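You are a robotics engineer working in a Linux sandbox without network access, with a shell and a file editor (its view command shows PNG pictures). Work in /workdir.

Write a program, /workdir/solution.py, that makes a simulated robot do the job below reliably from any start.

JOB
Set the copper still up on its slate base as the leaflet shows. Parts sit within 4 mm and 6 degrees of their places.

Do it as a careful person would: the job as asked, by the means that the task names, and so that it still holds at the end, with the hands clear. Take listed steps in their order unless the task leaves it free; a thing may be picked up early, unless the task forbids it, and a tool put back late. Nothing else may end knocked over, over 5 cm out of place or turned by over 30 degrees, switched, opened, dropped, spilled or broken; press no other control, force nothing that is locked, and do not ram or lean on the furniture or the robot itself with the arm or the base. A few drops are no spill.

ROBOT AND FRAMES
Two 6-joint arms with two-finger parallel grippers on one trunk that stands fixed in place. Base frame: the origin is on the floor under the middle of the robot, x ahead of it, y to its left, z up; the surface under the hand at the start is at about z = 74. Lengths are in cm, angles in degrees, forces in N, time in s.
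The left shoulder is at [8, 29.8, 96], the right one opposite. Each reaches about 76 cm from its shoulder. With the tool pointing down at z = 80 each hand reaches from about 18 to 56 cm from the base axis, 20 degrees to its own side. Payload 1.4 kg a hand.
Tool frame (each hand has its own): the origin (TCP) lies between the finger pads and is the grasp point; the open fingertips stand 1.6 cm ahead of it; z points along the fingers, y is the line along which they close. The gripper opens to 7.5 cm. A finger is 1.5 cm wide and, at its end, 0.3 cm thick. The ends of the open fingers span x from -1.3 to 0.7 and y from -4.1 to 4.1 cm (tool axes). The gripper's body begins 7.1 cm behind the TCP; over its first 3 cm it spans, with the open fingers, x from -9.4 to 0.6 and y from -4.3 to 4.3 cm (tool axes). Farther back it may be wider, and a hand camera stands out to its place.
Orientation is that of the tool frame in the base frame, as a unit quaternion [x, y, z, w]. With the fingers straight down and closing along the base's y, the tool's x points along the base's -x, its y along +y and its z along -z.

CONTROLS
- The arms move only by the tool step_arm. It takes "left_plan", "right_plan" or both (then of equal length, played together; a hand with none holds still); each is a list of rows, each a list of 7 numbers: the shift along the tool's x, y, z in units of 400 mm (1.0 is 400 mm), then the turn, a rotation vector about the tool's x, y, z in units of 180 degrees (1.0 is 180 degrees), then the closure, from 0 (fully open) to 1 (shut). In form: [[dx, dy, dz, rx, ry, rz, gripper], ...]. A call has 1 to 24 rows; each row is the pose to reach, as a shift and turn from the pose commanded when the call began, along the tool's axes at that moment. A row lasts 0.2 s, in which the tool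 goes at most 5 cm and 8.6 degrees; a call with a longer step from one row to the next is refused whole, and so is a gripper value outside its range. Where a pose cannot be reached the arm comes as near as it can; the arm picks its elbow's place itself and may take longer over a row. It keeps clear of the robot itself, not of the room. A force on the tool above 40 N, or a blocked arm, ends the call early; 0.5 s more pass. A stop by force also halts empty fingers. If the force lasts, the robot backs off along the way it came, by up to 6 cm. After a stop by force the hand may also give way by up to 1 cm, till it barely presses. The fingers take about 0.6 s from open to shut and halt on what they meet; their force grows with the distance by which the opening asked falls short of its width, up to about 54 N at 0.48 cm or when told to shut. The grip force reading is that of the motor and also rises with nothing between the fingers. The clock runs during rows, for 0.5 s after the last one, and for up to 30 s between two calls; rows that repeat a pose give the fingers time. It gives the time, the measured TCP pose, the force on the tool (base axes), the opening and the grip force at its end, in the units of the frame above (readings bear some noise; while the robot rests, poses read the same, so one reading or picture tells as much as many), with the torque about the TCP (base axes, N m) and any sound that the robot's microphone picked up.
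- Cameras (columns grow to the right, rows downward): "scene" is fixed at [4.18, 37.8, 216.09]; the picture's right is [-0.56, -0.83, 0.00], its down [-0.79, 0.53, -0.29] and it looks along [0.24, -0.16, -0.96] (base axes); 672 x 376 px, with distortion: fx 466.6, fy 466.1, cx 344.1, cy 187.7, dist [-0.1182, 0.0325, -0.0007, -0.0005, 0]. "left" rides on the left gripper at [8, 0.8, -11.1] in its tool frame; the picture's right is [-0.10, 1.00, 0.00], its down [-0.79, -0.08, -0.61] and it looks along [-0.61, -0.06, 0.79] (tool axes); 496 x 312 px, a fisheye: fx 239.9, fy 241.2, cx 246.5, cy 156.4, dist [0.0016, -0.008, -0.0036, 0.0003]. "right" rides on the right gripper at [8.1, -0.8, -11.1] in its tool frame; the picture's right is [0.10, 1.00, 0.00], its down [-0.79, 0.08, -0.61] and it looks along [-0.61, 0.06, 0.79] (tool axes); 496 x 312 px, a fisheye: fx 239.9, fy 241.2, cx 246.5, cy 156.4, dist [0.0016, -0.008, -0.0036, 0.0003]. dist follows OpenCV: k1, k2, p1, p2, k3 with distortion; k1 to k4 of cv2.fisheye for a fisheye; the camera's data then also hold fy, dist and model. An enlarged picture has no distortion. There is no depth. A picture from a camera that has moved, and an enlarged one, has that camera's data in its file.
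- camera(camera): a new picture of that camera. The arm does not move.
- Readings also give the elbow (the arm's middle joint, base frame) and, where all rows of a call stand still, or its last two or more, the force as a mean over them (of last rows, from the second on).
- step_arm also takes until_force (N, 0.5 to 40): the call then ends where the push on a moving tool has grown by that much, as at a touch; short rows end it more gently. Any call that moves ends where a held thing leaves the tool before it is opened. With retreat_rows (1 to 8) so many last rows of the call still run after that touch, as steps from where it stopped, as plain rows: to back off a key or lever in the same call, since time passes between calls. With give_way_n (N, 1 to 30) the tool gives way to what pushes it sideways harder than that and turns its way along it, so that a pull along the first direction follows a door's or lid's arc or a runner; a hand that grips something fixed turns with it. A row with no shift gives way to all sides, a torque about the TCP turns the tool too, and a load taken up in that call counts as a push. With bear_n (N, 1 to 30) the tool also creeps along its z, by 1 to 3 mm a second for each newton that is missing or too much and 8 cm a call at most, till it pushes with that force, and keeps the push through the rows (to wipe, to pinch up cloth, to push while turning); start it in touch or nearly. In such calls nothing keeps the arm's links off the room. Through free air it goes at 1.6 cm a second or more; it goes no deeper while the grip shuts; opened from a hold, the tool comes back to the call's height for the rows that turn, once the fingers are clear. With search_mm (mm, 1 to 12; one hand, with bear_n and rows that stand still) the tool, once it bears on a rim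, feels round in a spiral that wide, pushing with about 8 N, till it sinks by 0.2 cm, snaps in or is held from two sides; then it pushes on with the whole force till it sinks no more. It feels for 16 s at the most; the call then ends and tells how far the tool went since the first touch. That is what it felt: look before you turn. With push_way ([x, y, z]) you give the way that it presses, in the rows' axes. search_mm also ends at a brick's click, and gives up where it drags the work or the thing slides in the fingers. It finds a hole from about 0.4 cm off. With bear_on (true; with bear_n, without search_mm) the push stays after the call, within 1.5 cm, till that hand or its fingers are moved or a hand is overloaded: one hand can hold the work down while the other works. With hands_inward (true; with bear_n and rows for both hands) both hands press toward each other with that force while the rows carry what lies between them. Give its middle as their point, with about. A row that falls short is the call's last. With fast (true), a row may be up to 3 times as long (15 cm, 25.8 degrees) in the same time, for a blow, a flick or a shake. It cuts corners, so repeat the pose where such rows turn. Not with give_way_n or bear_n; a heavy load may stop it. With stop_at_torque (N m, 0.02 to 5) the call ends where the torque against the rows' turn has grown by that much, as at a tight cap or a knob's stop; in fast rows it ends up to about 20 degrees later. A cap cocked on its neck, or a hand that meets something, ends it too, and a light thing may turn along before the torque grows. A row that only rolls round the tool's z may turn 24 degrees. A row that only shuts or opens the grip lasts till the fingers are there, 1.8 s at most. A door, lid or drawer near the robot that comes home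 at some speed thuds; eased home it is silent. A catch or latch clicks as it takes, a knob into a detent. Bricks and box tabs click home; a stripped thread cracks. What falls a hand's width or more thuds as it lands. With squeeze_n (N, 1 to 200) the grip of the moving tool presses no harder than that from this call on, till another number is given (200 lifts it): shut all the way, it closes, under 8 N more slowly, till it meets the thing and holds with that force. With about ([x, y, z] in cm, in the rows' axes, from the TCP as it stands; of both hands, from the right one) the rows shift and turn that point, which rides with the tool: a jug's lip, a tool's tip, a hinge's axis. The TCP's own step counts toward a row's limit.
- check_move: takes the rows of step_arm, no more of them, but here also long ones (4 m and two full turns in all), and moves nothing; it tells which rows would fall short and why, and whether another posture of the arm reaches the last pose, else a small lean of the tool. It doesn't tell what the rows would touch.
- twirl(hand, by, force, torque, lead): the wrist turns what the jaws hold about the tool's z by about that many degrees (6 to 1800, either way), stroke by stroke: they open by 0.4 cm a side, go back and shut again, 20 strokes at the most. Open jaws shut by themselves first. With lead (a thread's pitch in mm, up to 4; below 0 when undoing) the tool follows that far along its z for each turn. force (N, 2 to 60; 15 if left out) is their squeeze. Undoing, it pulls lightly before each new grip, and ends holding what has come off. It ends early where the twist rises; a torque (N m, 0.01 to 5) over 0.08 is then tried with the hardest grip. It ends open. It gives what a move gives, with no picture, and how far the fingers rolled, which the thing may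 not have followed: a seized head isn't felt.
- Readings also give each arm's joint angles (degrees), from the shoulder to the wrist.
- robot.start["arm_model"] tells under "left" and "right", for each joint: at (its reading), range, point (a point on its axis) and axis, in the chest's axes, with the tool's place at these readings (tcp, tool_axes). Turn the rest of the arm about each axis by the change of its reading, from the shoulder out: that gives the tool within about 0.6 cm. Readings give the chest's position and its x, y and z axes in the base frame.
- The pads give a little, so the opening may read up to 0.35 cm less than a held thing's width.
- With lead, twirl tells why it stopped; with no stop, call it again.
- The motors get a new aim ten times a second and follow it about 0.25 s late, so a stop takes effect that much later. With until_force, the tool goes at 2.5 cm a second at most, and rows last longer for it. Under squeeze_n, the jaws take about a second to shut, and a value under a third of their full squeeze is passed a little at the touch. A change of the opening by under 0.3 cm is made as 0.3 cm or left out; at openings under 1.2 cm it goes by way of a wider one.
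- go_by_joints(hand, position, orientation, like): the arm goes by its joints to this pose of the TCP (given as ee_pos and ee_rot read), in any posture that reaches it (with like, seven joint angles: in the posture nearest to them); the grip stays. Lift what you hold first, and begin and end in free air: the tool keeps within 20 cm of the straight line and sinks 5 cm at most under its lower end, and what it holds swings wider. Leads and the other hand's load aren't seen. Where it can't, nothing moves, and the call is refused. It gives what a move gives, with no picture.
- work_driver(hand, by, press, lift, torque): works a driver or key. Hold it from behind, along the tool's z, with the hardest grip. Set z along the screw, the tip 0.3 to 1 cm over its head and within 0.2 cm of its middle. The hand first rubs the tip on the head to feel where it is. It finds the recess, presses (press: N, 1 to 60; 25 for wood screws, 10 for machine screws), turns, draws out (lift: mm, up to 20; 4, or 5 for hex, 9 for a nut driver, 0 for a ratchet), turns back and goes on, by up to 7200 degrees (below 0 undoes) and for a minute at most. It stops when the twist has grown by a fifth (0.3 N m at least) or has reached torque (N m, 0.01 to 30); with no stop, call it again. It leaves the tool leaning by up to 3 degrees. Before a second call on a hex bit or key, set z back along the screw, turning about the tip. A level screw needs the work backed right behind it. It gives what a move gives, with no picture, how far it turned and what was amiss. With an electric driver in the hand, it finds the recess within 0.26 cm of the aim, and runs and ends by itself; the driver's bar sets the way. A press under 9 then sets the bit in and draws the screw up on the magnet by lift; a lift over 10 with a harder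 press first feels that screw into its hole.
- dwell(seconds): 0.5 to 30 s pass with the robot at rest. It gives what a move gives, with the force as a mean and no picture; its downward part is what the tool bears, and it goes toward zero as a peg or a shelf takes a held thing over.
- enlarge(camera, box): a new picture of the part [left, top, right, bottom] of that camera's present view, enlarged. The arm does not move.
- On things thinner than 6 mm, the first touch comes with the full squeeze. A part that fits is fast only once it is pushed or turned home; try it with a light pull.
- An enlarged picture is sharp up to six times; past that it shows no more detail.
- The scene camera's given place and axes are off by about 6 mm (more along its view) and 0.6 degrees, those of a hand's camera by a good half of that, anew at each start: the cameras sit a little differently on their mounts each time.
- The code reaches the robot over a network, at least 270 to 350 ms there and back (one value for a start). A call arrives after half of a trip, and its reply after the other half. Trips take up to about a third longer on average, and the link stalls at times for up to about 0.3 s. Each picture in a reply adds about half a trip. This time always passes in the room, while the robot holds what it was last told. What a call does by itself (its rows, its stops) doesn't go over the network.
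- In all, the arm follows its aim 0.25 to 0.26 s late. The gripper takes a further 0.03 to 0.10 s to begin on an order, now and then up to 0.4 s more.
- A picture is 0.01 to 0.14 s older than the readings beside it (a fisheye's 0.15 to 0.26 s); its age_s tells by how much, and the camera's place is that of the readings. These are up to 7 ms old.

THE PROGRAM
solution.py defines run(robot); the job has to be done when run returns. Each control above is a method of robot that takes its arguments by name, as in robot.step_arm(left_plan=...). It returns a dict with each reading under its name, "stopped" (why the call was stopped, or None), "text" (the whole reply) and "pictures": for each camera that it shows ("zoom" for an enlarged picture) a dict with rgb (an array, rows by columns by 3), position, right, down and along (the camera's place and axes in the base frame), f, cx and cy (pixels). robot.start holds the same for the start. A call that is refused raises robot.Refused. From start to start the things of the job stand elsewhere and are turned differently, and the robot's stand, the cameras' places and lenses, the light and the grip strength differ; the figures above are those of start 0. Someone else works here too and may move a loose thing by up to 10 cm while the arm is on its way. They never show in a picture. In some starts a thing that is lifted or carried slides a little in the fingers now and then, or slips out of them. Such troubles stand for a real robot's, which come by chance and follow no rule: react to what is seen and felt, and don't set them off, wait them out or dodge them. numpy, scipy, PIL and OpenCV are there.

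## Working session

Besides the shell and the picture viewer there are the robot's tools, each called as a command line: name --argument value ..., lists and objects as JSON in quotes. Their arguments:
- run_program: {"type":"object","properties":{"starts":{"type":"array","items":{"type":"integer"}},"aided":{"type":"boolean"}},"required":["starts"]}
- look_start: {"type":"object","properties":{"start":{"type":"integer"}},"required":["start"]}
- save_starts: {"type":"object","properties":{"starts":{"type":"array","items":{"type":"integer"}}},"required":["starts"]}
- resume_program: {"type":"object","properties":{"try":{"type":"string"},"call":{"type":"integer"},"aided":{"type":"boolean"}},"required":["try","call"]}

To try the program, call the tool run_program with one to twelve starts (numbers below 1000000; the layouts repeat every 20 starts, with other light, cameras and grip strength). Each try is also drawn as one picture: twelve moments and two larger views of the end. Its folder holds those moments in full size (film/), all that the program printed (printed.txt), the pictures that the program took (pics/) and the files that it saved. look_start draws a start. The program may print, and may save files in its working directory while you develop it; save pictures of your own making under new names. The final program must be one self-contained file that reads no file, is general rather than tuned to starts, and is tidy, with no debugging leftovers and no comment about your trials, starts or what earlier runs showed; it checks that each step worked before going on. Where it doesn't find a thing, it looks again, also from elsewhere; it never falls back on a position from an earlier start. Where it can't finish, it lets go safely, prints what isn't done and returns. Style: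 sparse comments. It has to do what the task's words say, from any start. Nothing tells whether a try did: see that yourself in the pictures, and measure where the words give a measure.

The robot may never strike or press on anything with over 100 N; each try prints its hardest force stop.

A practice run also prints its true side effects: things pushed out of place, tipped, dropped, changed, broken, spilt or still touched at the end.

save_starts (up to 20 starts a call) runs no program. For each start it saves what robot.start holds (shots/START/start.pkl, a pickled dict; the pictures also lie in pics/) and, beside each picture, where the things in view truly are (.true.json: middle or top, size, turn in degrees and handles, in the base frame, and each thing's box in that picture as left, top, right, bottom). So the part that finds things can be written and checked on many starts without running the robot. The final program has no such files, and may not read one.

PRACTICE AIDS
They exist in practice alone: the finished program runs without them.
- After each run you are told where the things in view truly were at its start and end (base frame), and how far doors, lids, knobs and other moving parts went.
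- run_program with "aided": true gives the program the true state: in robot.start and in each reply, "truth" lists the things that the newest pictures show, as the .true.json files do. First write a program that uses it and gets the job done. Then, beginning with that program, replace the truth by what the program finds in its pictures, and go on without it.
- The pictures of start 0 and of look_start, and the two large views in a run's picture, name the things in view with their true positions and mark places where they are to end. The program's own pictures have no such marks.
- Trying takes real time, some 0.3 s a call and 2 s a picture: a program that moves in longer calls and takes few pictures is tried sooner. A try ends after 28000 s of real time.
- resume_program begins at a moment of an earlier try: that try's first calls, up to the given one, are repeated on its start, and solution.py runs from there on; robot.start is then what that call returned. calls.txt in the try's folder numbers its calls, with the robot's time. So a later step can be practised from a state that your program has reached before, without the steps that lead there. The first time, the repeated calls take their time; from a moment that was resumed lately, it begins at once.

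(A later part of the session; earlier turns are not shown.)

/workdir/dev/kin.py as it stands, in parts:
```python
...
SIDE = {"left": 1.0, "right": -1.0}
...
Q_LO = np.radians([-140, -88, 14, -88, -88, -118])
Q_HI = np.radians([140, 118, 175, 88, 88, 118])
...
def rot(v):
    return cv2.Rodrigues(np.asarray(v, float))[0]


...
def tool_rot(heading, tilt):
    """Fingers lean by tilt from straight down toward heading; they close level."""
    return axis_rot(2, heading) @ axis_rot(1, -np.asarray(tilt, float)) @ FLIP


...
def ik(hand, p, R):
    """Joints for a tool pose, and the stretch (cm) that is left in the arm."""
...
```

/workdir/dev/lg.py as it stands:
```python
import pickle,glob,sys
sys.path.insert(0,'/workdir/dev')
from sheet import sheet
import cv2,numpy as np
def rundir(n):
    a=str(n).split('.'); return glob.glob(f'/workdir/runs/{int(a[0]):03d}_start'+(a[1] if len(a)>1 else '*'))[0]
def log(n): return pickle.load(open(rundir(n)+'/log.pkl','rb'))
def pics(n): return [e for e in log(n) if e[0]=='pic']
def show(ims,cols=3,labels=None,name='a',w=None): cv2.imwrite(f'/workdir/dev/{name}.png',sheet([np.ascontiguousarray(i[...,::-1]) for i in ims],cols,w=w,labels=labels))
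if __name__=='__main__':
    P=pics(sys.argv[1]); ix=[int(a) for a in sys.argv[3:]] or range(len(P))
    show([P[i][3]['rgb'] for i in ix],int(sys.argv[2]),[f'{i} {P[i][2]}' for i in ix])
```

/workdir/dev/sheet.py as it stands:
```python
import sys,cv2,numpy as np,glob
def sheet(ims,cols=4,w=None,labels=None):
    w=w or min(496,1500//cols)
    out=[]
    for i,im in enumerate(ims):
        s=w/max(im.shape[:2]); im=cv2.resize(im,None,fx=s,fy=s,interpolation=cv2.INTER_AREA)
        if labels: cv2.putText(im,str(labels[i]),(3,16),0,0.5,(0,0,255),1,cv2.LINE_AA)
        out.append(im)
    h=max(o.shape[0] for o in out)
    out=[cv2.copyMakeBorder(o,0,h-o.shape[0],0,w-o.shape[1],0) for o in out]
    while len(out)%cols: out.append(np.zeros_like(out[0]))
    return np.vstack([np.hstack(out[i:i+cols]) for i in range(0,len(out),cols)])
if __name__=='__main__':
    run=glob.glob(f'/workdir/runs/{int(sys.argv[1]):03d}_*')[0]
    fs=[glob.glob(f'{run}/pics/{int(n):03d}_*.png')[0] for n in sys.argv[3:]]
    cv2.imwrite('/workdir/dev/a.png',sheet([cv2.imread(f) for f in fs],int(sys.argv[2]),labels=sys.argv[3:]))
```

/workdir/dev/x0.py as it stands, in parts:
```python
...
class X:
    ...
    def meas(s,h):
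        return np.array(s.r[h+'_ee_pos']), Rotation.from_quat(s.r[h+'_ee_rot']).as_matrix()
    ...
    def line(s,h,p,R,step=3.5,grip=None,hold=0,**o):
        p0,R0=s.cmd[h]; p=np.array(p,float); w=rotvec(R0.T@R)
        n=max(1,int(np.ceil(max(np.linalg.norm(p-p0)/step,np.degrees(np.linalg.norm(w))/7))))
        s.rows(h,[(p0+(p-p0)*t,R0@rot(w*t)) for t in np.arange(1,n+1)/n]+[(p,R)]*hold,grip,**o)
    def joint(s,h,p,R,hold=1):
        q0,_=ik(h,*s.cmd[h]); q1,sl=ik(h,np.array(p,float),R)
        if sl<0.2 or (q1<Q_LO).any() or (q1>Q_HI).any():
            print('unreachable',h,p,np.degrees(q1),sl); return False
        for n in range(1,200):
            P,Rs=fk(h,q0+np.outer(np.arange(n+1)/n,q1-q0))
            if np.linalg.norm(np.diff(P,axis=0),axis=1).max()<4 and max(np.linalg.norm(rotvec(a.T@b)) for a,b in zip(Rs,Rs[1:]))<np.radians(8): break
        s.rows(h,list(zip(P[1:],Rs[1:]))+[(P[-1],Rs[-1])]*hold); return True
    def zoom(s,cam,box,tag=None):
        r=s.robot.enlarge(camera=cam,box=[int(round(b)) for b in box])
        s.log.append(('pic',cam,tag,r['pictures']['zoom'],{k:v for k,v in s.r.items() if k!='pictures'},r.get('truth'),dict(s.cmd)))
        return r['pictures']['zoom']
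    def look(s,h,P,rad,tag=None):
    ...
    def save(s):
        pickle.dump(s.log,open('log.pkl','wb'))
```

View /workdir/dev/a.png

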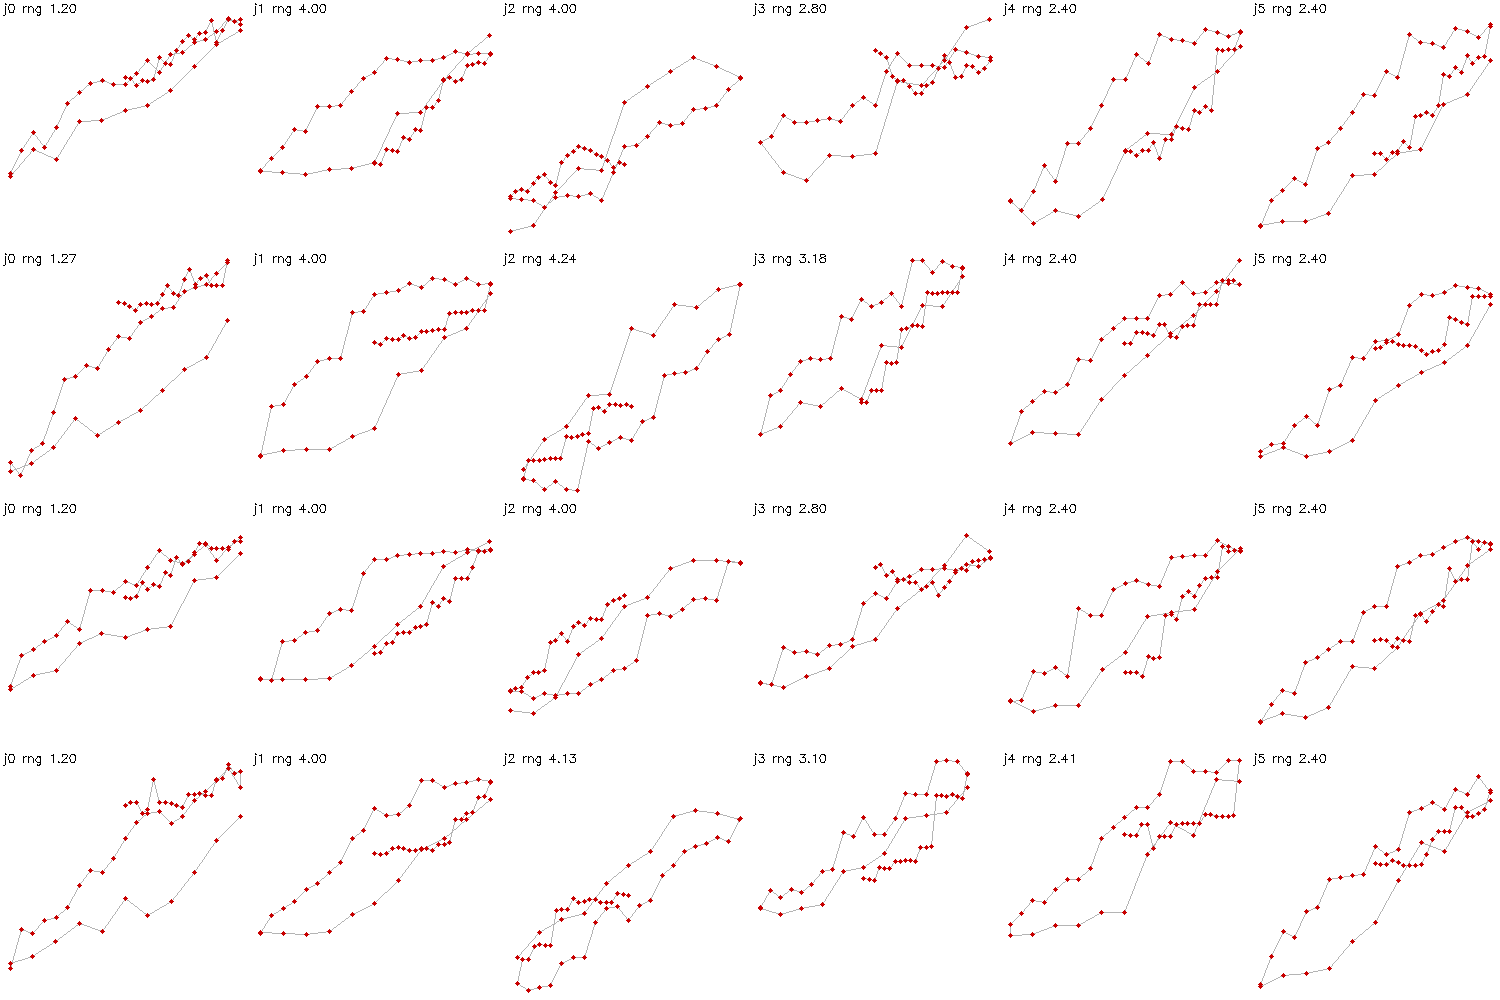

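```bash
cd /workdir/dev; cat > h2.py <<'EOF'
from lg import *
from kin import *
np.set_printoptions(precision=2,suppress=True,linewidth=200,floatmode='fixed',sign=' ')
L=log(sys.argv[1]); q0=None
for e in L[int(sys.argv[2]):int(sys.argv[3])]:
    if e[0]=='mark': print(e); continue
    h=e[1]; p=np.array(e[3][h+'_ee_pos']); qc=np.degrees(ik(h,*e[2])[0]); qm=np.degrees(ik(h,p,Rotation.from_quat(e[3][h+'_ee_rot']).as_matrix())[0])
    if q0 is None: q0=qc;p0=e[2][0]
    print((qc-q0)[:4],qm-q0,e[2][0]-p0,p-p0,np.array(e[3][h+'_contact_force']).round(0).astype(int))
EOF
python3 h2.py 6.0 0 46;python3 h2.py 6.0 54 70
```

```text
[ 0.00  0.00  0.00  0.00] [ 0.25 -0.66 -0.74  0.93 -0.28 -0.30] [ 0.00  0.00  0.00] [ 0.12  0.12  0.81] [-1  2  2]
('mark', 'loop')
[ 0.00  0.00  0.00  0.00] [ 0.25 -0.67 -0.69  0.90 -0.28 -0.30] [ 0.00  0.00  0.00] [ 0.11  0.12  0.80] [ 0  1  1]
[ 0.03  0.10 -0.10  0.07] [ 0.24 -0.69 -0.65  0.87 -0.28 -0.29] [ 0.03  0.03 -0.03] [ 0.10  0.12  0.79] [ 0  0  1]
[ 0.06  0.20 -0.20  0.14] [ 0.20 -0.43 -0.75  0.82 -0.31 -0.36] [ 0.05  0.06 -0.07] [ 0.13  0.07  0.65] [ 1  0  3]
[ 0.09  0.30 -0.30  0.21] [ 0.23 -0.45 -0.61  0.59 -0.27 -0.28] [ 0.08  0.10 -0.10] [ 0.16  0.09  0.62] [ 0  0  2]
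[ 0.12  0.40 -0.40  0.28] [ 0.23 -0.45 -0.55  0.54 -0.27 -0.28] [ 0.10  0.13 -0.13] [ 0.15  0.09  0.60] [ 0  0  2]
[ 0.15  0.50 -0.50  0.35] [ 0.24 -0.22 -0.52  0.54 -0.18 -0.18] [ 0.13  0.16 -0.16] [ 0.12  0.13  0.39] [-2  2  1]
[ 0.18  0.60 -0.60  0.42] [ 0.35 -0.25 -0.44  0.47 -0.35 -0.24] [ 0.15  0.19 -0.20] [ 0.13  0.18  0.38] [-2  2  0]
[ 0.21  0.70 -0.70  0.49] [ 0.32 -0.07 -0.40  0.39 -0.15  0.09] [ 0.17  0.22 -0.23] [ 0.13  0.19  0.23] [-1  0  1]
[ 0.24  0.80 -0.80  0.56] [ 0.32 -0.09 -0.37  0.38 -0.15  0.10] [ 0.20  0.25 -0.26] [ 0.12  0.19  0.23] [-1  0  0]
[ 0.27  0.90 -0.90  0.63] [ 0.39  0.30 -0.47  0.48 -0.01  0.13] [ 0.22  0.29 -0.30] [ 0.12  0.29 -0.05] [-4  1 -1]
[ 0.30  1.00 -1.00  0.70] [ 0.43  0.31 -0.53  0.52 -0.04  0.10] [ 0.25  0.32 -0.33] [ 0.14  0.32 -0.03] [-4  2  0]
[ 0.33  1.10 -1.10  0.77] [ 0.47  0.42 -0.66  0.68 -0.05  0.20] [ 0.27  0.35 -0.36] [ 0.14  0.34 -0.07] [-3  1  0]
[ 0.36  1.20 -1.20  0.84] [ 0.45  0.79 -1.05  0.85  0.15  0.53] [ 0.30  0.38 -0.39] [ 0.24  0.32 -0.16] [-3  2 -1]
[ 0.39  1.30 -1.30  0.91] [ 0.48  0.82 -1.00  0.76  0.13  0.50] [ 0.32  0.41 -0.43] [ 0.25  0.34 -0.20] [-4  0  0]
[ 0.42  1.40 -1.40  0.98] [ 0.48  0.76 -0.86  0.58  0.19  0.60] [ 0.35  0.45 -0.46] [ 0.26  0.35 -0.20] [-3  2  0]
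[ 0.45  1.50 -1.50  1.05] [ 0.54  0.79 -0.91  0.59  0.15  0.54] [ 0.37  0.48 -0.49] [ 0.29  0.39 -0.20] [-2  0  0]
[ 0.48  1.60 -1.60  1.12] [ 0.43  1.04 -1.02  0.73  0.79  0.72] [ 0.39  0.51 -0.53] [ 0.29  0.47 -0.35] [-6  2 -2]
[ 0.51  1.70 -1.70  1.19] [ 0.49  1.05 -1.16  0.72  0.78  0.65] [ 0.42  0.54 -0.56] [ 0.38  0.50 -0.27] [-4  1 -1]
[ 0.54  1.80 -1.80  1.26] [ 0.55  1.08 -1.12  0.64  0.78  0.71] [ 0.44  0.58 -0.59] [ 0.40  0.54 -0.31] [-2  0  0]
[ 0.57  1.90 -1.90  1.33] [ 0.54  1.08 -1.16  0.68  0.79  0.72] [ 0.47  0.61 -0.63] [ 0.40  0.53 -0.29] [-3  1  0]
[ 0.60  2.00 -2.00  1.40] [ 0.55  1.23 -1.24  0.79  0.97  1.03] [ 0.49  0.64 -0.66] [ 0.40  0.57 -0.38] [-4  1  0]
[ 0.60  2.00 -2.00  1.40] [ 0.53  1.24 -1.28  0.82  0.98  1.05] [ 0.49  0.64 -0.66] [ 0.40  0.55 -0.37] [-3  0  1]
[ 0.54  1.80 -1.80  1.26] [ 0.56  1.24 -1.30  0.83  0.93  0.91] [ 0.44  0.58 -0.59] [ 0.41  0.57 -0.36] [-3  1  0]
[ 0.48  1.60 -1.60  1.12] [ 0.49  1.22 -1.32  0.88  0.97  0.97] [ 0.39  0.51 -0.53] [ 0.39  0.52 -0.34] [-2  2 -1]
[ 0.42  1.40 -1.40  0.98] [ 0.44  1.29 -1.43  0.92  0.99  1.01] [ 0.35  0.45 -0.46] [ 0.41  0.48 -0.34] [-2  0 -1]
[ 0.36  1.20 -1.20  0.84] [ 0.43  1.17 -1.26  0.70  0.85  0.81] [ 0.30  0.38 -0.39] [ 0.41  0.44 -0.31] [ 1  0  0]
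[ 0.30  1.00 -1.00  0.70] [ 0.38  1.12 -1.23  0.72  0.88  0.85] [ 0.25  0.32 -0.33] [ 0.38  0.41 -0.29] [ 1  0  0]
[ 0.24  0.80 -0.80  0.56] [ 0.37  1.13 -1.24  0.73  0.89  0.86] [ 0.20  0.25 -0.26] [ 0.38  0.40 -0.29] [ 0  0  0]
[ 0.18  0.60 -0.60  0.42] [ 0.27  1.09 -1.19  0.72  0.94  0.94] [ 0.15  0.19 -0.20] [ 0.34  0.34 -0.29] [ 0  0  0]
[ 0.12  0.40 -0.40  0.28] [ 0.34  1.14 -1.32  0.87  0.64  0.49] [ 0.10  0.13 -0.13] [ 0.34  0.34 -0.28] [ 2 -1  0]
[ 0.06  0.20 -0.20  0.14] [ 0.27  1.15 -0.83  0.65  0.73  0.56] [ 0.05  0.06 -0.07] [ 0.17  0.36 -0.54] [ 0 -1 -1]
[ 0.00  0.00  0.00  0.00] [ 0.21  0.91 -0.37  0.24  0.48  0.31] [ 0.00  0.00  0.00] [ 0.09  0.28 -0.55] [ 2  0  0]
[-0.06 -0.20  0.20 -0.14] [ 0.21  0.80 -0.35  0.33  0.48  0.31] [-0.05 -0.06  0.07] [ 0.06  0.29 -0.49] [ 3 -2  1]
[-0.12 -0.40  0.40 -0.28] [ 0.23  0.59 -0.21  0.24  0.21  0.13] [-0.10 -0.13  0.13] [ 0.03  0.25 -0.39] [ 4 -2  0]
[-0.18 -0.60  0.60 -0.42] [ 0.22  0.34  0.05  0.04 -0.04 -0.04] [-0.15 -0.19  0.20] [-0.02  0.19 -0.31] [ 3 -1  0]
[-0.24 -0.80  0.80 -0.56] [ 0.17  0.33 -0.00  0.08 -0.19 -0.19] [-0.20 -0.25  0.26] [-0.03  0.12 -0.28] [ 3 -1  0]
[-0.30 -1.00  1.00 -0.70] [ 0.11  0.32  0.03  0.06 -0.19 -0.25] [-0.26 -0.31  0.33] [-0.05  0.08 -0.29] [ 2 -1  0]
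[-0.36 -1.20  1.20 -0.84] [-0.01 -0.11  0.27  0.03 -0.59 -0.62] [-0.31 -0.38  0.39] [-0.18 -0.08 -0.09] [ 5 -3  1]
[-0.42 -1.40  1.40 -0.98] [-0.12 -0.08  0.28  0.03 -0.42 -0.56] [-0.36 -0.44  0.45] [-0.20 -0.12 -0.11] [ 4  0  1]
[-0.48 -1.60  1.60 -1.12] [-0.04 -0.39  0.34  0.11 -0.69 -0.69] [-0.41 -0.50  0.52] [-0.23 -0.11  0.08] [ 6 -3  0]
[-0.54 -1.80  1.80 -1.26] [-0.13 -0.58  0.61 -0.14 -0.89 -0.79] [-0.47 -0.56  0.58] [-0.29 -0.23  0.12] [ 4  0  2]
[-0.60 -2.00  2.00 -1.40] [-0.25 -0.79  0.81 -0.21 -0.80 -1.06] [-0.52 -0.62  0.65] [-0.36 -0.26  0.18] [ 3 -2  0]
[-0.60 -2.00  2.00 -1.40] [-0.27 -0.80  0.83 -0.22 -0.79 -1.04] [-0.52 -0.62  0.65] [-0.37 -0.27  0.18] [ 4 -1  1]
[-0.48 -1.60  1.60 -1.12] [-0.13 -0.83  1.01 -0.57 -1.03 -1.01] [-0.41 -0.50  0.52] [-0.31 -0.24  0.15] [ 2  0  0]
[ 0.00  0.00  0.00  0.00] [-0.11 -0.44  0.14 -0.12 -0.38 -0.53] [ 0.00  0.00  0.00] [-0.03 -0.16  0.29] [-2  2 -1]
('mark', 'rand')
[-0.44 -2.92  0.16 -2.75] [-0.20 -1.60 -0.28 -1.70 -0.64 -0.49] [ 1.03 -0.87  2.81] [ 0.81 -0.61  1.78] [ 5 -1  1]
[-0.47 -1.08  2.17 -0.18] [-0.26 -1.49  1.81 -0.61 -0.53 -2.25] [-1.01 -0.02 -0.37] [-0.58 -0.02  0.24] [ 0  0  0]
[-0.17 -3.87  2.92 -2.31] [-0.08 -2.42  2.03 -1.37 -0.37 -1.52] [-0.25 -0.08  1.79] [-0.27  0.03  0.99] [ 6 -2 -1]
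[-0.84 -2.31  0.11 -2.45] [-0.48 -2.79  0.04 -2.03 -0.46 -1.11] [ 0.77 -1.20  2.27] [ 0.82 -0.76  2.64] [-3  2  0]
[-0.46 -2.47  3.99 -0.05] [-0.51 -2.52  3.07 -0.49 -0.56 -1.11] [-1.85  0.06 -0.35] [-1.22 -0.12  0.30] [ 0  0  1]
[-0.37 -2.44  0.54 -0.78] [-0.33 -2.69  0.49 -0.49 -0.74 -1.34] [ 0.09 -0.58  1.79] [ 0.07 -0.44  1.98] [ 0  0  0]
[-0.62 -0.44  3.74 -1.80] [-0.38 -0.79  2.89 -1.21 -0.79 -1.47] [-1.38 -0.26 -1.53] [-1.04 -0.11 -0.86] [ 0  0  2]
[-0.49 -2.65  1.57 -0.31] [-0.29 -1.05  1.68  0.13 -1.31 -1.17] [-0.65 -0.71  1.24] [-0.93 -0.25 -0.18] [ 2  0 -2]
[-1.10 -0.67  3.15 -2.13] [-0.89 -1.01  2.39 -1.78 -0.48 -2.00] [-0.98 -0.55 -0.95] [-0.65 -0.56 -0.29] [ 3  0  2]
[-0.80 -3.40  1.80 -0.57] [-0.64 -2.19  1.37 -0.07 -1.60 -2.18] [-0.67 -0.87  1.75] [-0.69 -0.65  0.95] [ 2  0  0]
[-0.71 -3.21  0.36 -1.18] [-0.68 -2.01 -0.28  0.04 -1.40 -1.11] [ 0.22 -1.17  2.59] [ 0.03 -0.96  1.78] [-3  2 -1]
[-0.96 -0.23  1.46 -2.50] [-0.75 -1.01  0.04 -1.39 -1.26 -0.48] [-0.09 -1.09 -0.26] [ 0.30 -1.13  1.03] [ 0  1  2]
[-0.67 -0.18  2.00 -1.61] [-0.63 -0.37  0.92 -1.27 -1.12 -0.53] [-0.62 -0.67 -0.77] [-0.19 -0.80 -0.04] [-2  1  1]
[-0.06 -2.16  3.03 -1.41] [-0.22 -0.39  1.31 -0.77 -1.25 -0.59] [-0.84 -0.08  0.18] [-0.47 -0.37 -0.34] [ 3 -2 -1]
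```

```bash
cd /workdir; cat > dev/e3.py <<'EOF'
def run(robot):
    x=X(robot); T={t['name']:t for t in robot.start['truth']}
    b=T['slate base']; u=np.array([np.cos(np.radians(b['yaw'])),np.sin(np.radians(b['yaw'])),0])
    T['heat']={'centre':b['centre']-6.5*u+[0,0,.6],'size':[5,5,1]}; T['cool']={'centre':b['centre']+6.5*u+[0,0,.6],'size':[5,5,1]}
    E={'left':(rot(np.radians([4.5,2.1,-2.1])),np.array([0,.4,-.9])),'right':(rot(np.radians([-.4,-2.2,.3])),np.array([-.2,.3,-.1]))}
    rng=np.random.default_rng(1)
    for h in ('left','right'):
        home=x.cmd[h]
        for el0 in (75,42,20):
          for n,t in sorted(T.items(),key=lambda a:a[1]['centre'][1]):
            B=np.array(t['centre'])
            if (B[1]>5)!=(h=='left') or n in('slate base','parts block'): continue
            az=np.arctan2(B[1]-30*SIDE[h],B[0]-6); best=None
            for k in range(3000):
                hd=az+np.radians(rng.uniform(-100,100)); tl=np.radians(rng.uniform(-10,55))
                d=rng.uniform(16,45); el=np.radians(el0+rng.uniform(-3,3)); ha=hd+np.radians(rng.uniform(-30,30))
                R=tool_rot(hd,tl)
                cam=B-d*np.array([np.cos(ha)*np.cos(el),np.sin(ha)*np.cos(el),-np.sin(el)])
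                p=cam-R@[8,0.8*SIDE[h],-11.1]
                v=R.T@(B-cam); v=np.array([[-.1*SIDE[h],1,0],[-.79,-.08*SIDE[h],-.61],[-.61,-.06*SIDE[h],.79]])@v
                rad=np.linalg.norm(t['size'][::2])/2/d
                ay=np.arctan2(v[1],v[2]); 
                if v[2]<0 or ay>-rad-0.1 or ay<-0.62 or abs(v[0]/v[2])>.5: continue
                q,sl=ik(h,p,R)
                if p[2]<87.5 or cam[2]<86.5 or sl<1 or (q<Q_LO+.05).any() or (q>Q_HI-.05).any() or p[1]*SIDE[h]<-10 or p[0]>62 or min(cam[0],p[0])<20: continue
                if n=='swan-neck pipe' and el0<70 and abs(np.sin(ha-np.radians(t['yaw'])))<.8: continue
                c=d+10*np.abs(q-ik(h,*x.cmd[h])[0]).max()*0.2
                if best is None or c<best[0]: best=(c,p,R,d)
            if best is None: print('none',n,el0); continue
            x.joint(h,best[1],best[2],hold=2)
            p=x.meas(h)[0]
            x.look(h,p+E[h][0].T@(B-p-E[h][1]),np.linalg.norm(t['size'][::2])/2*1.05+.5,(n,el0))
        x.joint(h,*home)
    x.save()
EOF
cat dev/kin.py dev/x0.py dev/e3.py > solution.py
```

```text
(no output)
```

run_program --starts '[0]' --aided true

```text
start 0: the program ran to its end; ended at 160 s after 94 calls; force stops 0; side effects: none; picture: runs/007_start0/film.png
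truly, at the start (base frame, cm): slate base middle [53.5, 6.7, 75.2], turned 143.0 degrees; spirit burner middle [33.3, 41.5, 75.8], turned -35.0 degrees; low tripod middle [45.6, 34.0, 76.7], turned 91.0 degrees; copper pot middle [48.3, 55.9, 77.3], turned -78.0 degrees; steam plate middle [64.3, 28.6, 75.3], turned -153.0 degrees; copper column middle [36.1, 52.7, 76.9], turned 178.0 degrees; lavender basket middle [54.5, 29.1, 76.2], turned 83.0 degrees; copper dome middle [35.8, 30.5, 76.9], turned 87.0 degrees; blue bottle middle [54.1, -13.7, 76.7], turned 143.0 degrees; bottle funnel middle [44.2, -22.4, 75.6], turned 10.0 degrees; tall tripod middle [32.8, -39.9, 78.9], turned 75.0 degrees; cooling bucket middle [51.6, -27.7, 77.5], turned 74.0 degrees; cooling coil middle [29.8, -10.6, 78.9], turned 115.0 degrees; swan-neck pipe middle [34.3, 10.6, 78.0], turned -97.0 degrees; dial thermometer middle [52.3, -38.7, 75.3], turned -81.0 degrees; parts block middle [34.0, -25.0, 75.0], turned -90.0 degrees
truly, at the end (base frame, cm): slate base middle [53.5, 6.7, 75.2], turned 143.0 degrees; spirit burner middle [33.3, 41.5, 75.8], turned -35.0 degrees; low tripod middle [45.6, 34.0, 76.7], turned 91.0 degrees; copper pot middle [48.3, 55.9, 77.3], turned -78.0 degrees; steam plate middle [64.3, 28.6, 75.3], turned -153.0 degrees; copper column middle [36.1, 52.7, 76.9], turned 178.0 degrees; lavender basket middle [54.5, 29.1, 76.2], turned 83.0 degrees; copper dome middle [35.8, 30.5, 76.9], turned 87.0 degrees; blue bottle middle [54.1, -13.7, 76.7], turned 143.0 degrees; bottle funnel middle [44.2, -22.4, 75.6], turned 10.0 degrees; tall tripod middle [41.1, -40.8, 78.9], turned 75.0 degrees; cooling bucket middle [51.6, -27.7, 77.5], turned 74.0 degrees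; cooling coil middle [29.8, -10.6, 78.9], turned 115.0 degrees; swan-neck pipe middle [34.3, 10.6, 78.0], turned -97.0 degrees; dial thermometer middle [52.3, -38.7, 75.3], turned -81.0 degrees; parts block middle [34.0, -25.0, 75.0], turned -90.0 degrees
none steam plate 75
none swan-neck pipe 20
none heat 75
```

```bash
cd /workdir/dev; rm -f a.png; python3 -c "
from lg import *
P=pics(7)
for i,e in enumerate(P): print(i,e[2],int(e[3]['f']),end='; ')
ix=[i for i,e in enumerate(P) if e[2][1]==20]
show([P[i][3]['rgb'][::-1,::-1] for i in ix],5,[f'{i} {P[i][2]}' for i in ix])
ix=[i for i,e in enumerate(P) if e[2][1]==75]
show([P[i][3]['rgb'][::-1,::-1] for i in ix],5,[f'{i} {P[i][2]}' for i in ix],'b')
ix=[i for i,e in enumerate(P) if e[2][1]==42]
show([P[i][3]['rgb'][::-1,::-1] for i in ix],5,[f'{i} {P[i][2]}' for i in ix],'c')
"
```

```text
0 ('swan-neck pipe', 75) 424; 1 ('cool', 75) 1363; 2 ('lavender basket', 75) 1111; 3 ('copper dome', 75) 802; 4 ('low tripod', 75) 889; 5 ('spirit burner', 75) 1339; 6 ('copper column', 75) 812; 7 ('copper pot', 75) 648; 8 ('swan-neck pipe', 42) 362; 9 ('cool', 42) 1448; 10 ('steam plate', 42) 1172; 11 ('lavender basket', 42) 974; 12 ('copper dome', 42) 775; 13 ('low tripod', 42) 801; 14 ('spirit burner', 42) 1284; 15 ('copper column', 42) 819; 16 ('copper pot', 42) 645; 17 ('cool', 20) 1850; 18 ('steam plate', 20) 1850; 19 ('lavender basket', 20) 1287; 20 ('copper dome', 20) 1282; 21 ('low tripod', 20) 1457; 22 ('spirit burner', 20) 1501; 23 ('copper column', 20) 942; 24 ('copper pot', 20) 890; 25 ('tall tripod', 75) 588; 26 ('dial thermometer', 75) 1770; 27 ('cooling bucket', 75) 774; 28 ('bottle funnel', 75) 1430; 29 ('blue bottle', 75) 1204; 30 ('cooling coil', 75) 604; 31 ('tall tripod', 42) 516; 32 ('dial thermometer', 42) 1730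; 33 ('cooling bucket', 42) 750; 34 ('bottle funnel', 42) 1247; 35 ('blue bottle', 42) 923; 36 ('cooling coil', 42) 533; 37 ('heat', 42) 1407; 38 ('tall tripod', 20) 743; 39 ('dial thermometer', 20) 1850; 40 ('cooling bucket', 20) 1044; 41 ('bottle funnel', 20) 1850; 42 ('blue bottle', 20) 1192; 43 ('cooling coil', 20) 761; 44 ('heat', 20) 1850; 
```

View /workdir/dev/a.png

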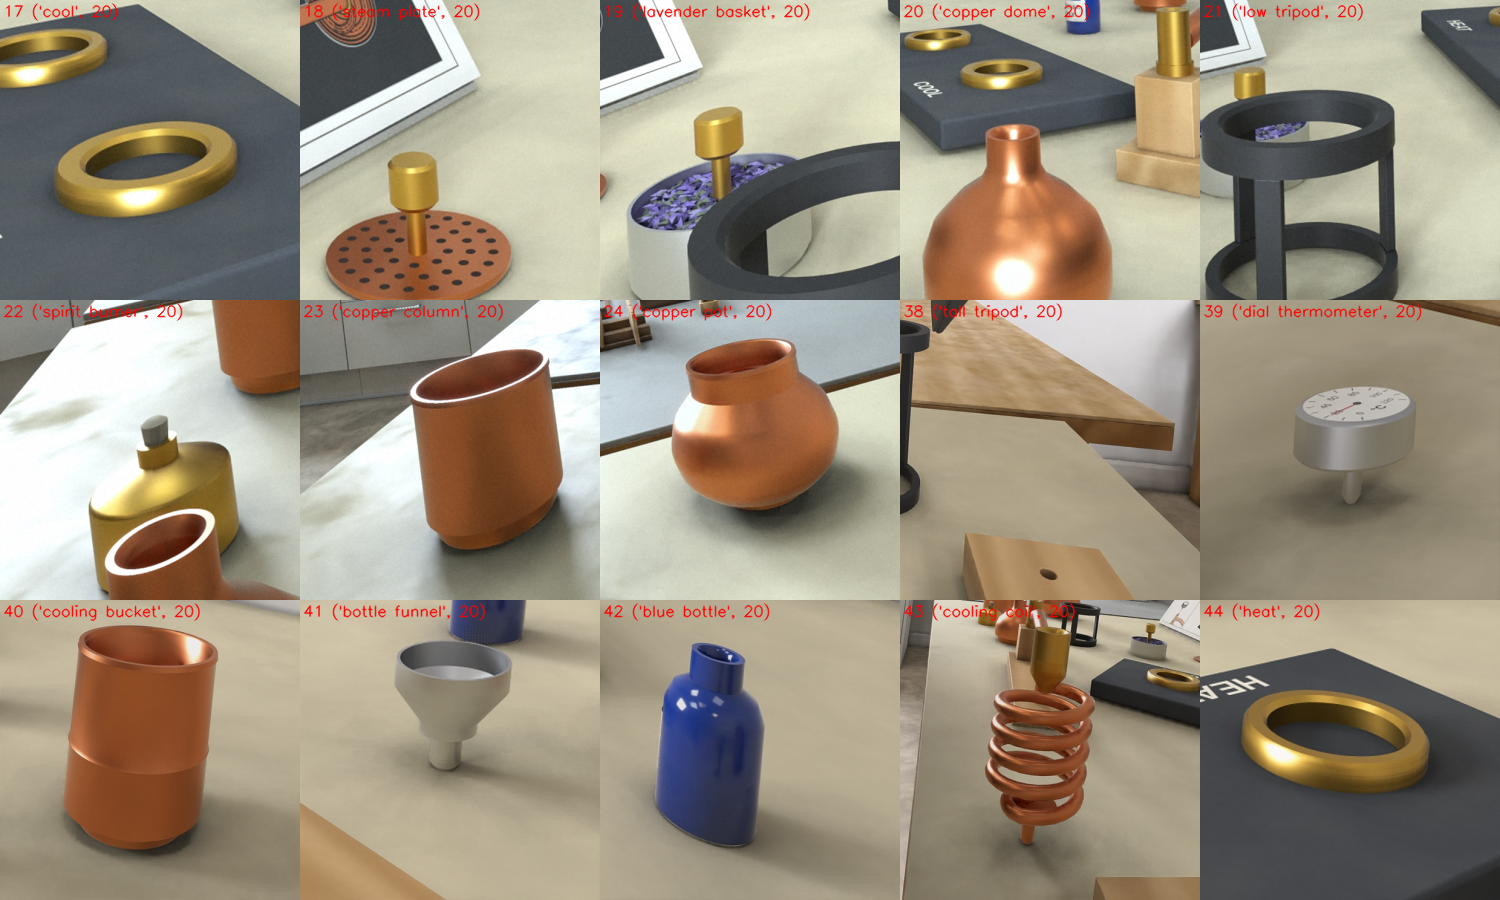

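View /workdir/dev/b.png

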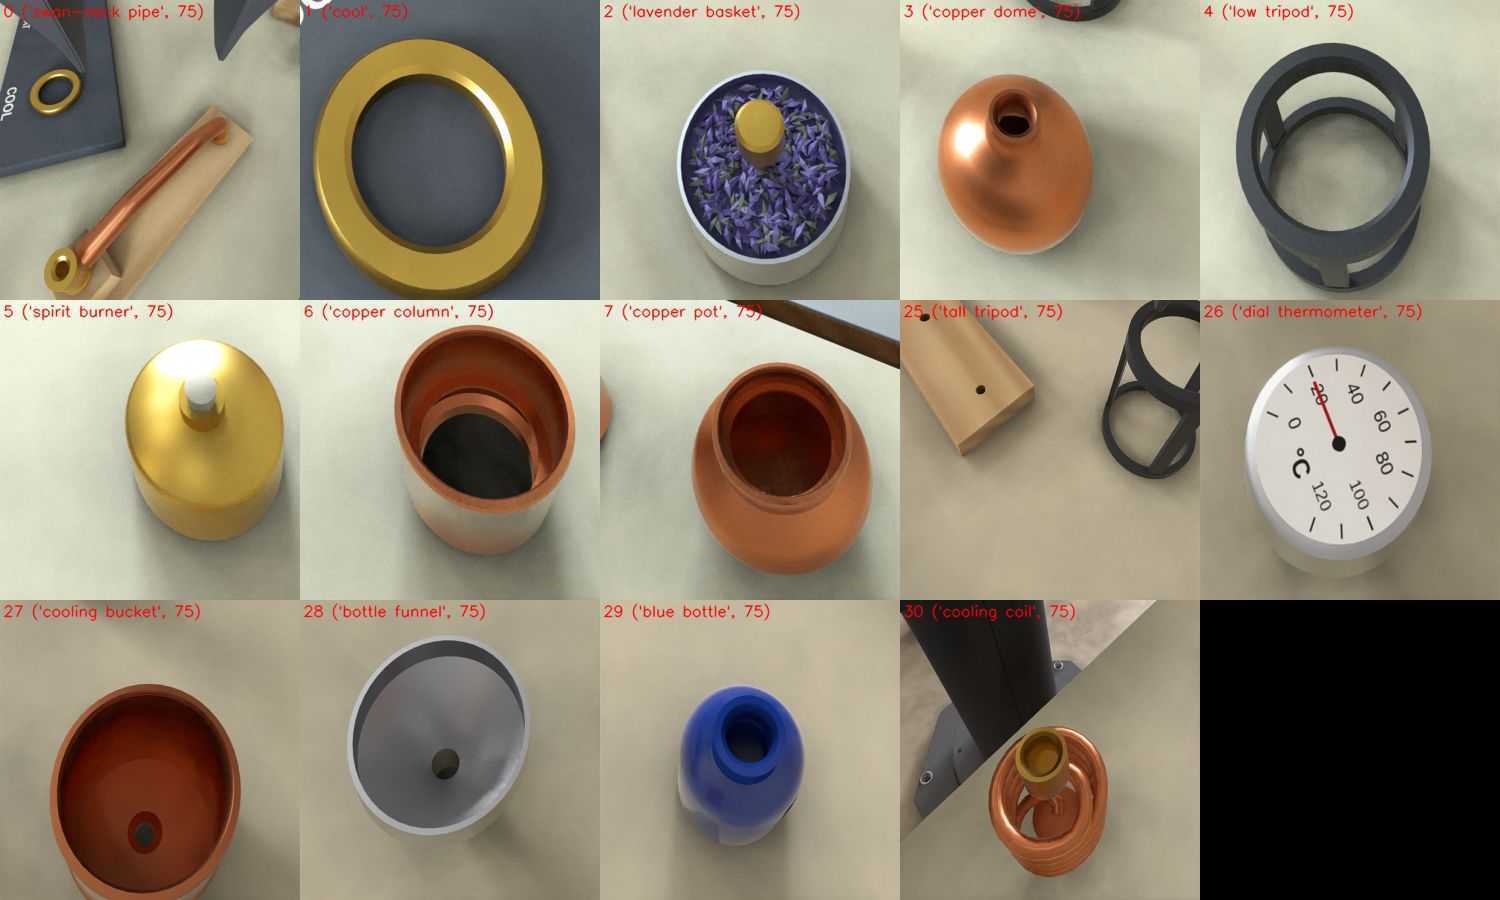

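View /workdir/dev/c.png

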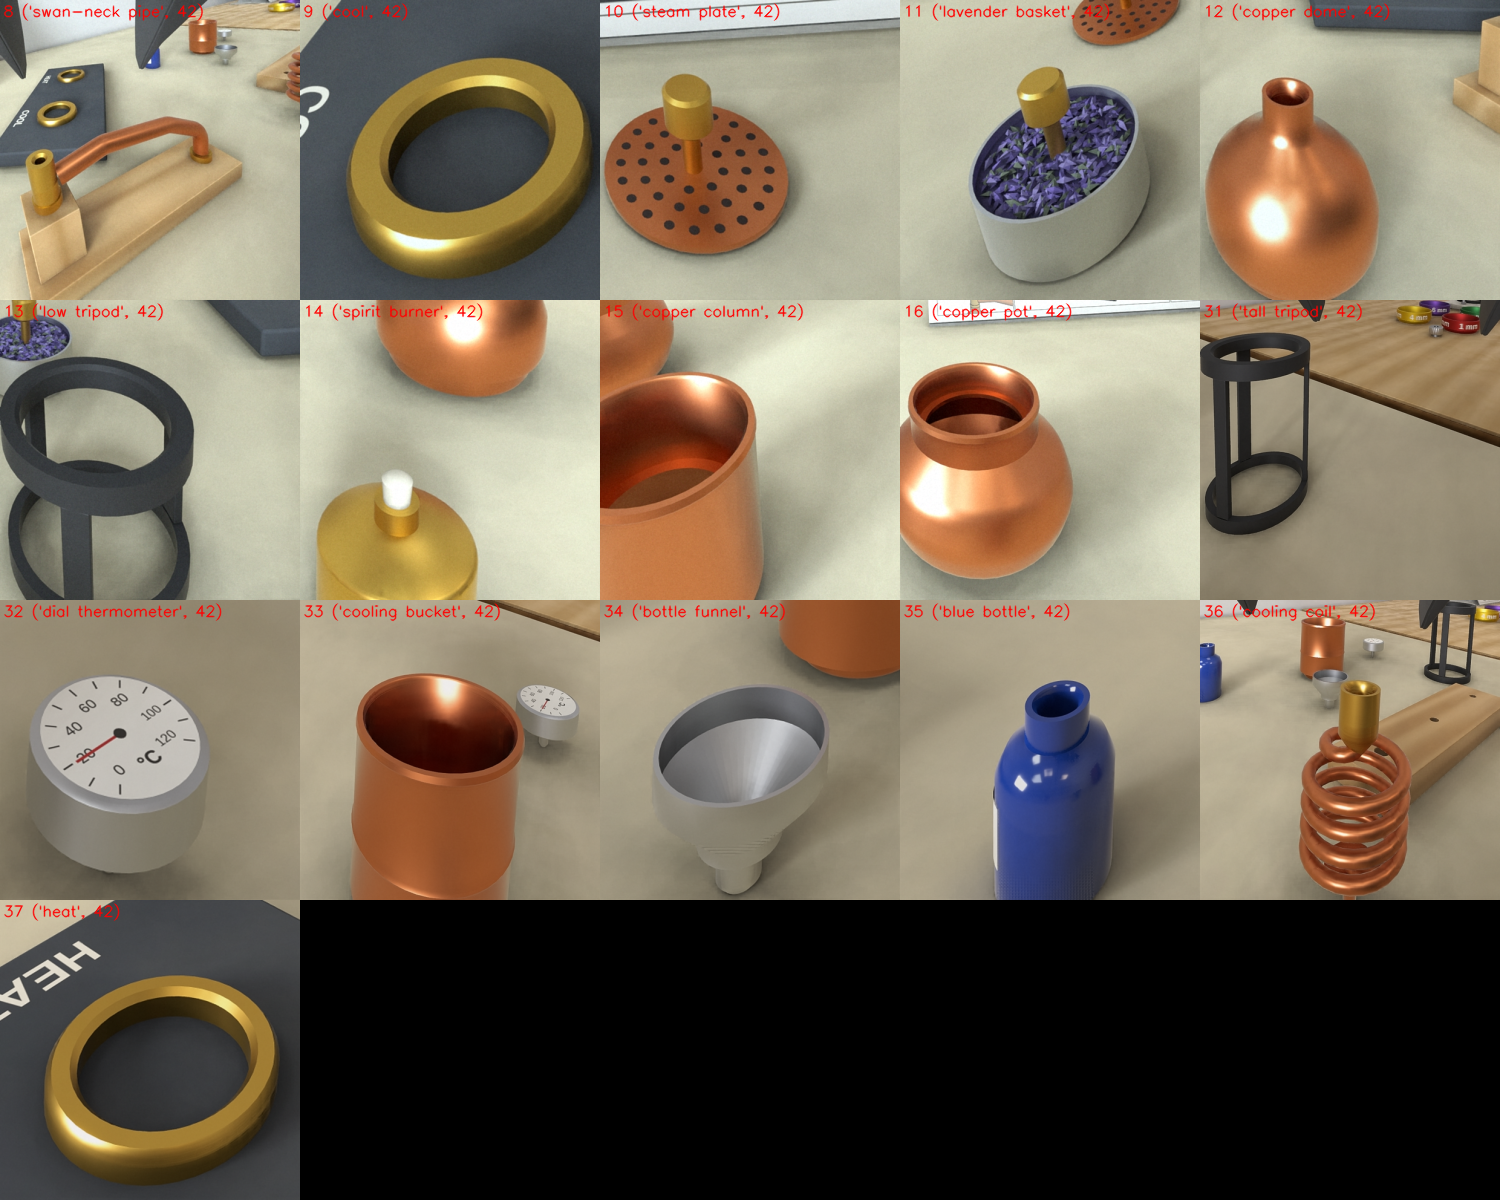

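```bash
cd /workdir; cat > dev/e4.py <<'EOF'
def run(robot):
    x=X(robot); T={t['name']:t for t in robot.start['truth']}
    b=T['slate base']; u=np.array([np.cos(np.radians(b['yaw'])),np.sin(np.radians(b['yaw'])),0])
    C=b['centre']+6.5*u-[0,.4,0]; h='left'; R=rot(np.radians([4.5,2.1,-2.1])).T@tool_rot(np.radians(-25),np.radians(12))
    def rep(s): print(s,x.r[h+'_ee_pos'],x.r[h+'_contact_force'],x.r[h+'_width'],x.r['stopped'])
    x.joint(h,[C[0]-.3,C[1],86],R); x.zoom(h,[140,40,360,260],'open'); x.zoom(h,[0,0,496,312],'open')
    x.line(h,[C[0]-.3,C[1],81],R,grip=1,hold=4); x.zoom(h,[200,110,300,210],'shut'); rep('above')
    x.line(h,[C[0]-.3,C[1],76.5],R,step=.5,until_force=6); rep('down');x.zoom(h,[200,110,300,210],'in')
    print(x.r['text'])
    p=x.meas(h)[0]; x.line(h,x.cmd[h][0],R); rep('same')
    p=x.cmd[h][0]+[0,0,.5]
    for k in range(1,8):
        x.line(h,p+[0,-2*k,0],R,step=.5); rep('drag')
    x.zoom(h,[140,40,360,260],'dragged')
    x.line(h,x.cmd[h][0]+[0,1,12],R); x.zoom('scene',[280,70,420,210])
    x.save()
EOF
cat dev/kin.py dev/x0.py dev/e4.py > solution.py
```

```text
(no output)
```

run_program --starts '[0]' --aided true

```text
start 0: the program ran to its end; ended at 24 s after 18 calls; force stops 0; side effects: none; picture: runs/008_start0/film.png
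truly, at the start (base frame, cm): slate base middle [53.5, 6.7, 75.2], turned 143.0 degrees; spirit burner middle [33.3, 41.5, 75.8], turned -35.0 degrees; low tripod middle [45.6, 34.0, 76.7], turned 91.0 degrees; copper pot middle [48.3, 55.9, 77.3], turned -78.0 degrees; steam plate middle [64.3, 28.6, 75.3], turned -153.0 degrees; copper column middle [36.1, 52.7, 76.9], turned 178.0 degrees; lavender basket middle [54.5, 29.1, 76.2], turned 83.0 degrees; copper dome middle [35.8, 30.5, 76.9], turned 87.0 degrees; blue bottle middle [54.1, -13.7, 76.7], turned 143.0 degrees; bottle funnel middle [44.2, -22.4, 75.6], turned 10.0 degrees; tall tripod middle [32.8, -39.9, 78.9], turned 75.0 degrees; cooling bucket middle [51.6, -27.7, 77.5], turned 74.0 degrees; cooling coil middle [29.8, -10.6, 78.9], turned 115.0 degrees; swan-neck pipe middle [34.3, 10.6, 78.0], turned -97.0 degrees; dial thermometer middle [52.3, -38.7, 75.3], turned -81.0 degrees; parts block middle [34.0, -25.0, 75.0], turned -90.0 degrees
truly, at the end (base frame, cm): slate base middle [53.5, 4.2, 75.2], turned 150.0 degrees; spirit burner middle [33.3, 41.5, 75.8], turned -35.0 degrees; low tripod middle [45.6, 34.0, 76.7], turned 91.0 degrees; copper pot middle [48.3, 55.9, 77.3], turned -78.0 degrees; steam plate middle [64.3, 28.6, 75.3], turned -153.0 degrees; copper column middle [36.1, 52.7, 76.9], turned 178.0 degrees; lavender basket middle [54.5, 29.1, 76.2], turned 83.0 degrees; copper dome middle [35.8, 30.5, 76.9], turned 87.0 degrees; blue bottle middle [54.1, -13.7, 76.7], turned 143.0 degrees; bottle funnel middle [44.2, -22.4, 75.6], turned 10.0 degrees; tall tripod middle [32.8, -39.9, 78.9], turned 75.0 degrees; cooling bucket middle [51.6, -27.7, 77.5], turned 74.0 degrees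; cooling coil middle [29.8, -10.6, 78.9], turned 115.0 degrees; swan-neck pipe middle [34.3, 10.6, 78.0], turned -97.0 degrees; dial thermometer middle [52.3, -38.7, 75.3], turned -81.0 degrees; pipe rest middle [34.3, 10.6, 76.3], turned -97.0 degrees
above [48.2, 10.2, 81.76] [1.1, -0.6, 1.3] 0.0 None
down [48.28, 10.12, 77.92] [0.6, 0.0, 5.1] 0.0 None
t: 8.5
left_ee_pos: [48.28, 10.12, 77.92]
left_ee_rot: [0.193, 0.971, -0.054, 0.134]
left_contact_force: [0.6, 0.0, 5.1]
left_torque: [0.04, 0.1, 0.06]
left_width: 0.0
left_grasp_force: 40.5
left_joint angles: [24.1, 48.1, 0.0, 82.5, 32.9, 87.4, 2.0]
left_elbow: [25.78, 21.21, 113.61]
right_ee_pos: [29.31, -41.3, 95.92]
right_ee_rot: [0.002, 1.0, -0.006, -0.003]
right_contact_force: [-0.3, 0.4, -0.6]
right_torque: [0.0, 0.0, 0.01]
right_width: 7.49
right_grasp_force: 0.0
right_joint angles: [-21.8, 6.1, 0.0, 102.9, 70.9, 90.7, -21.5]
right_elbow: [10.51, -31.79, 122.21]
left joints allow a turn about the tool's z of: [120.0, -120.0]
chest position: [0.01, -0.03, 96.0]
chest axes: [[1.0, 0.0, 0.0001], [0.0, 1.0, 0.0], [-0.0001, 0.0, 1.0]]
same [48.29, 10.14, 77.92] [-0.4, 0.2, 5.3] 0.0 None
drag [48.23, 9.41, 77.93] [-2.9, 4.3, 4.2] 0.0 None
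drag [48.13, 8.49, 77.88] [-4.9, 6.6, 2.8] 0.0 None
drag [48.0, 8.15, 77.82] [-4.4, 9.5, 5.2] 0.0 None
drag [47.96, 7.91, 77.77] [-4.6, 12.7, 4.4] 0.0 None
drag [47.94, 7.68, 77.72] [-6.0, 15.4, 5.0] 0.0 None
drag [47.68, 6.78, 77.69] [-5.9, 16.2, 3.1] 0.0 None
drag [47.36, 5.22, 77.7] [-5.9, 15.8, 5.7] 0.0 None
```

```bash
cd /workdir/dev; rm -f a.png; head -c 1500 ../runs/008*/printed.txt; python3 lg.py 8 3
```

```text
above [48.2, 10.2, 81.76] [1.1, -0.6, 1.3] 0.0 None
down [48.28, 10.12, 77.92] [0.6, 0.0, 5.1] 0.0 None
t: 8.5
left_ee_pos: [48.28, 10.12, 77.92]
left_ee_rot: [0.193, 0.971, -0.054, 0.134]
left_contact_force: [0.6, 0.0, 5.1]
left_torque: [0.04, 0.1, 0.06]
left_width: 0.0
left_grasp_force: 40.5
left_joint angles: [24.1, 48.1, 0.0, 82.5, 32.9, 87.4, 2.0]
left_elbow: [25.78, 21.21, 113.61]
right_ee_pos: [29.31, -41.3, 95.92]
right_ee_rot: [0.002, 1.0, -0.006, -0.003]
right_contact_force: [-0.3, 0.4, -0.6]
right_torque: [0.0, 0.0, 0.01]
right_width: 7.49
right_grasp_force: 0.0
right_joint angles: [-21.8, 6.1, 0.0, 102.9, 70.9, 90.7, -21.5]
right_elbow: [10.51, -31.79, 122.21]
left joints allow a turn about the tool's z of: [120.0, -120.0]
chest position: [0.01, -0.03, 96.0]
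chest axes: [[1.0, 0.0, 0.0001], [0.0, 1.0, 0.0], [-0.0001, 0.0, 1.0]]
same [48.29, 10.14, 77.92] [-0.4, 0.2, 5.3] 0.0 None
drag [48.23, 9.41, 77.93] [-2.9, 4.3, 4.2] 0.0 None
drag [48.13, 8.49, 77.88] [-4.9, 6.6, 2.8] 0.0 None
drag [48.0, 8.15, 77.82] [-4.4, 9.5, 5.2] 0.0 None
drag [47.96, 7.91, 77.77] [-4.6, 12.7, 4.4] 0.0 None
drag [47.94, 7.68, 77.72] [-6.0, 15.4, 5.0] 0.0 None
drag [47.68, 6.78, 77.69] [-5.9, 16.2, 3.1] 0.0 None
drag [47.36, 5.22, 77.7] [-5.9, 15.8, 5.7] 0.0 None
```

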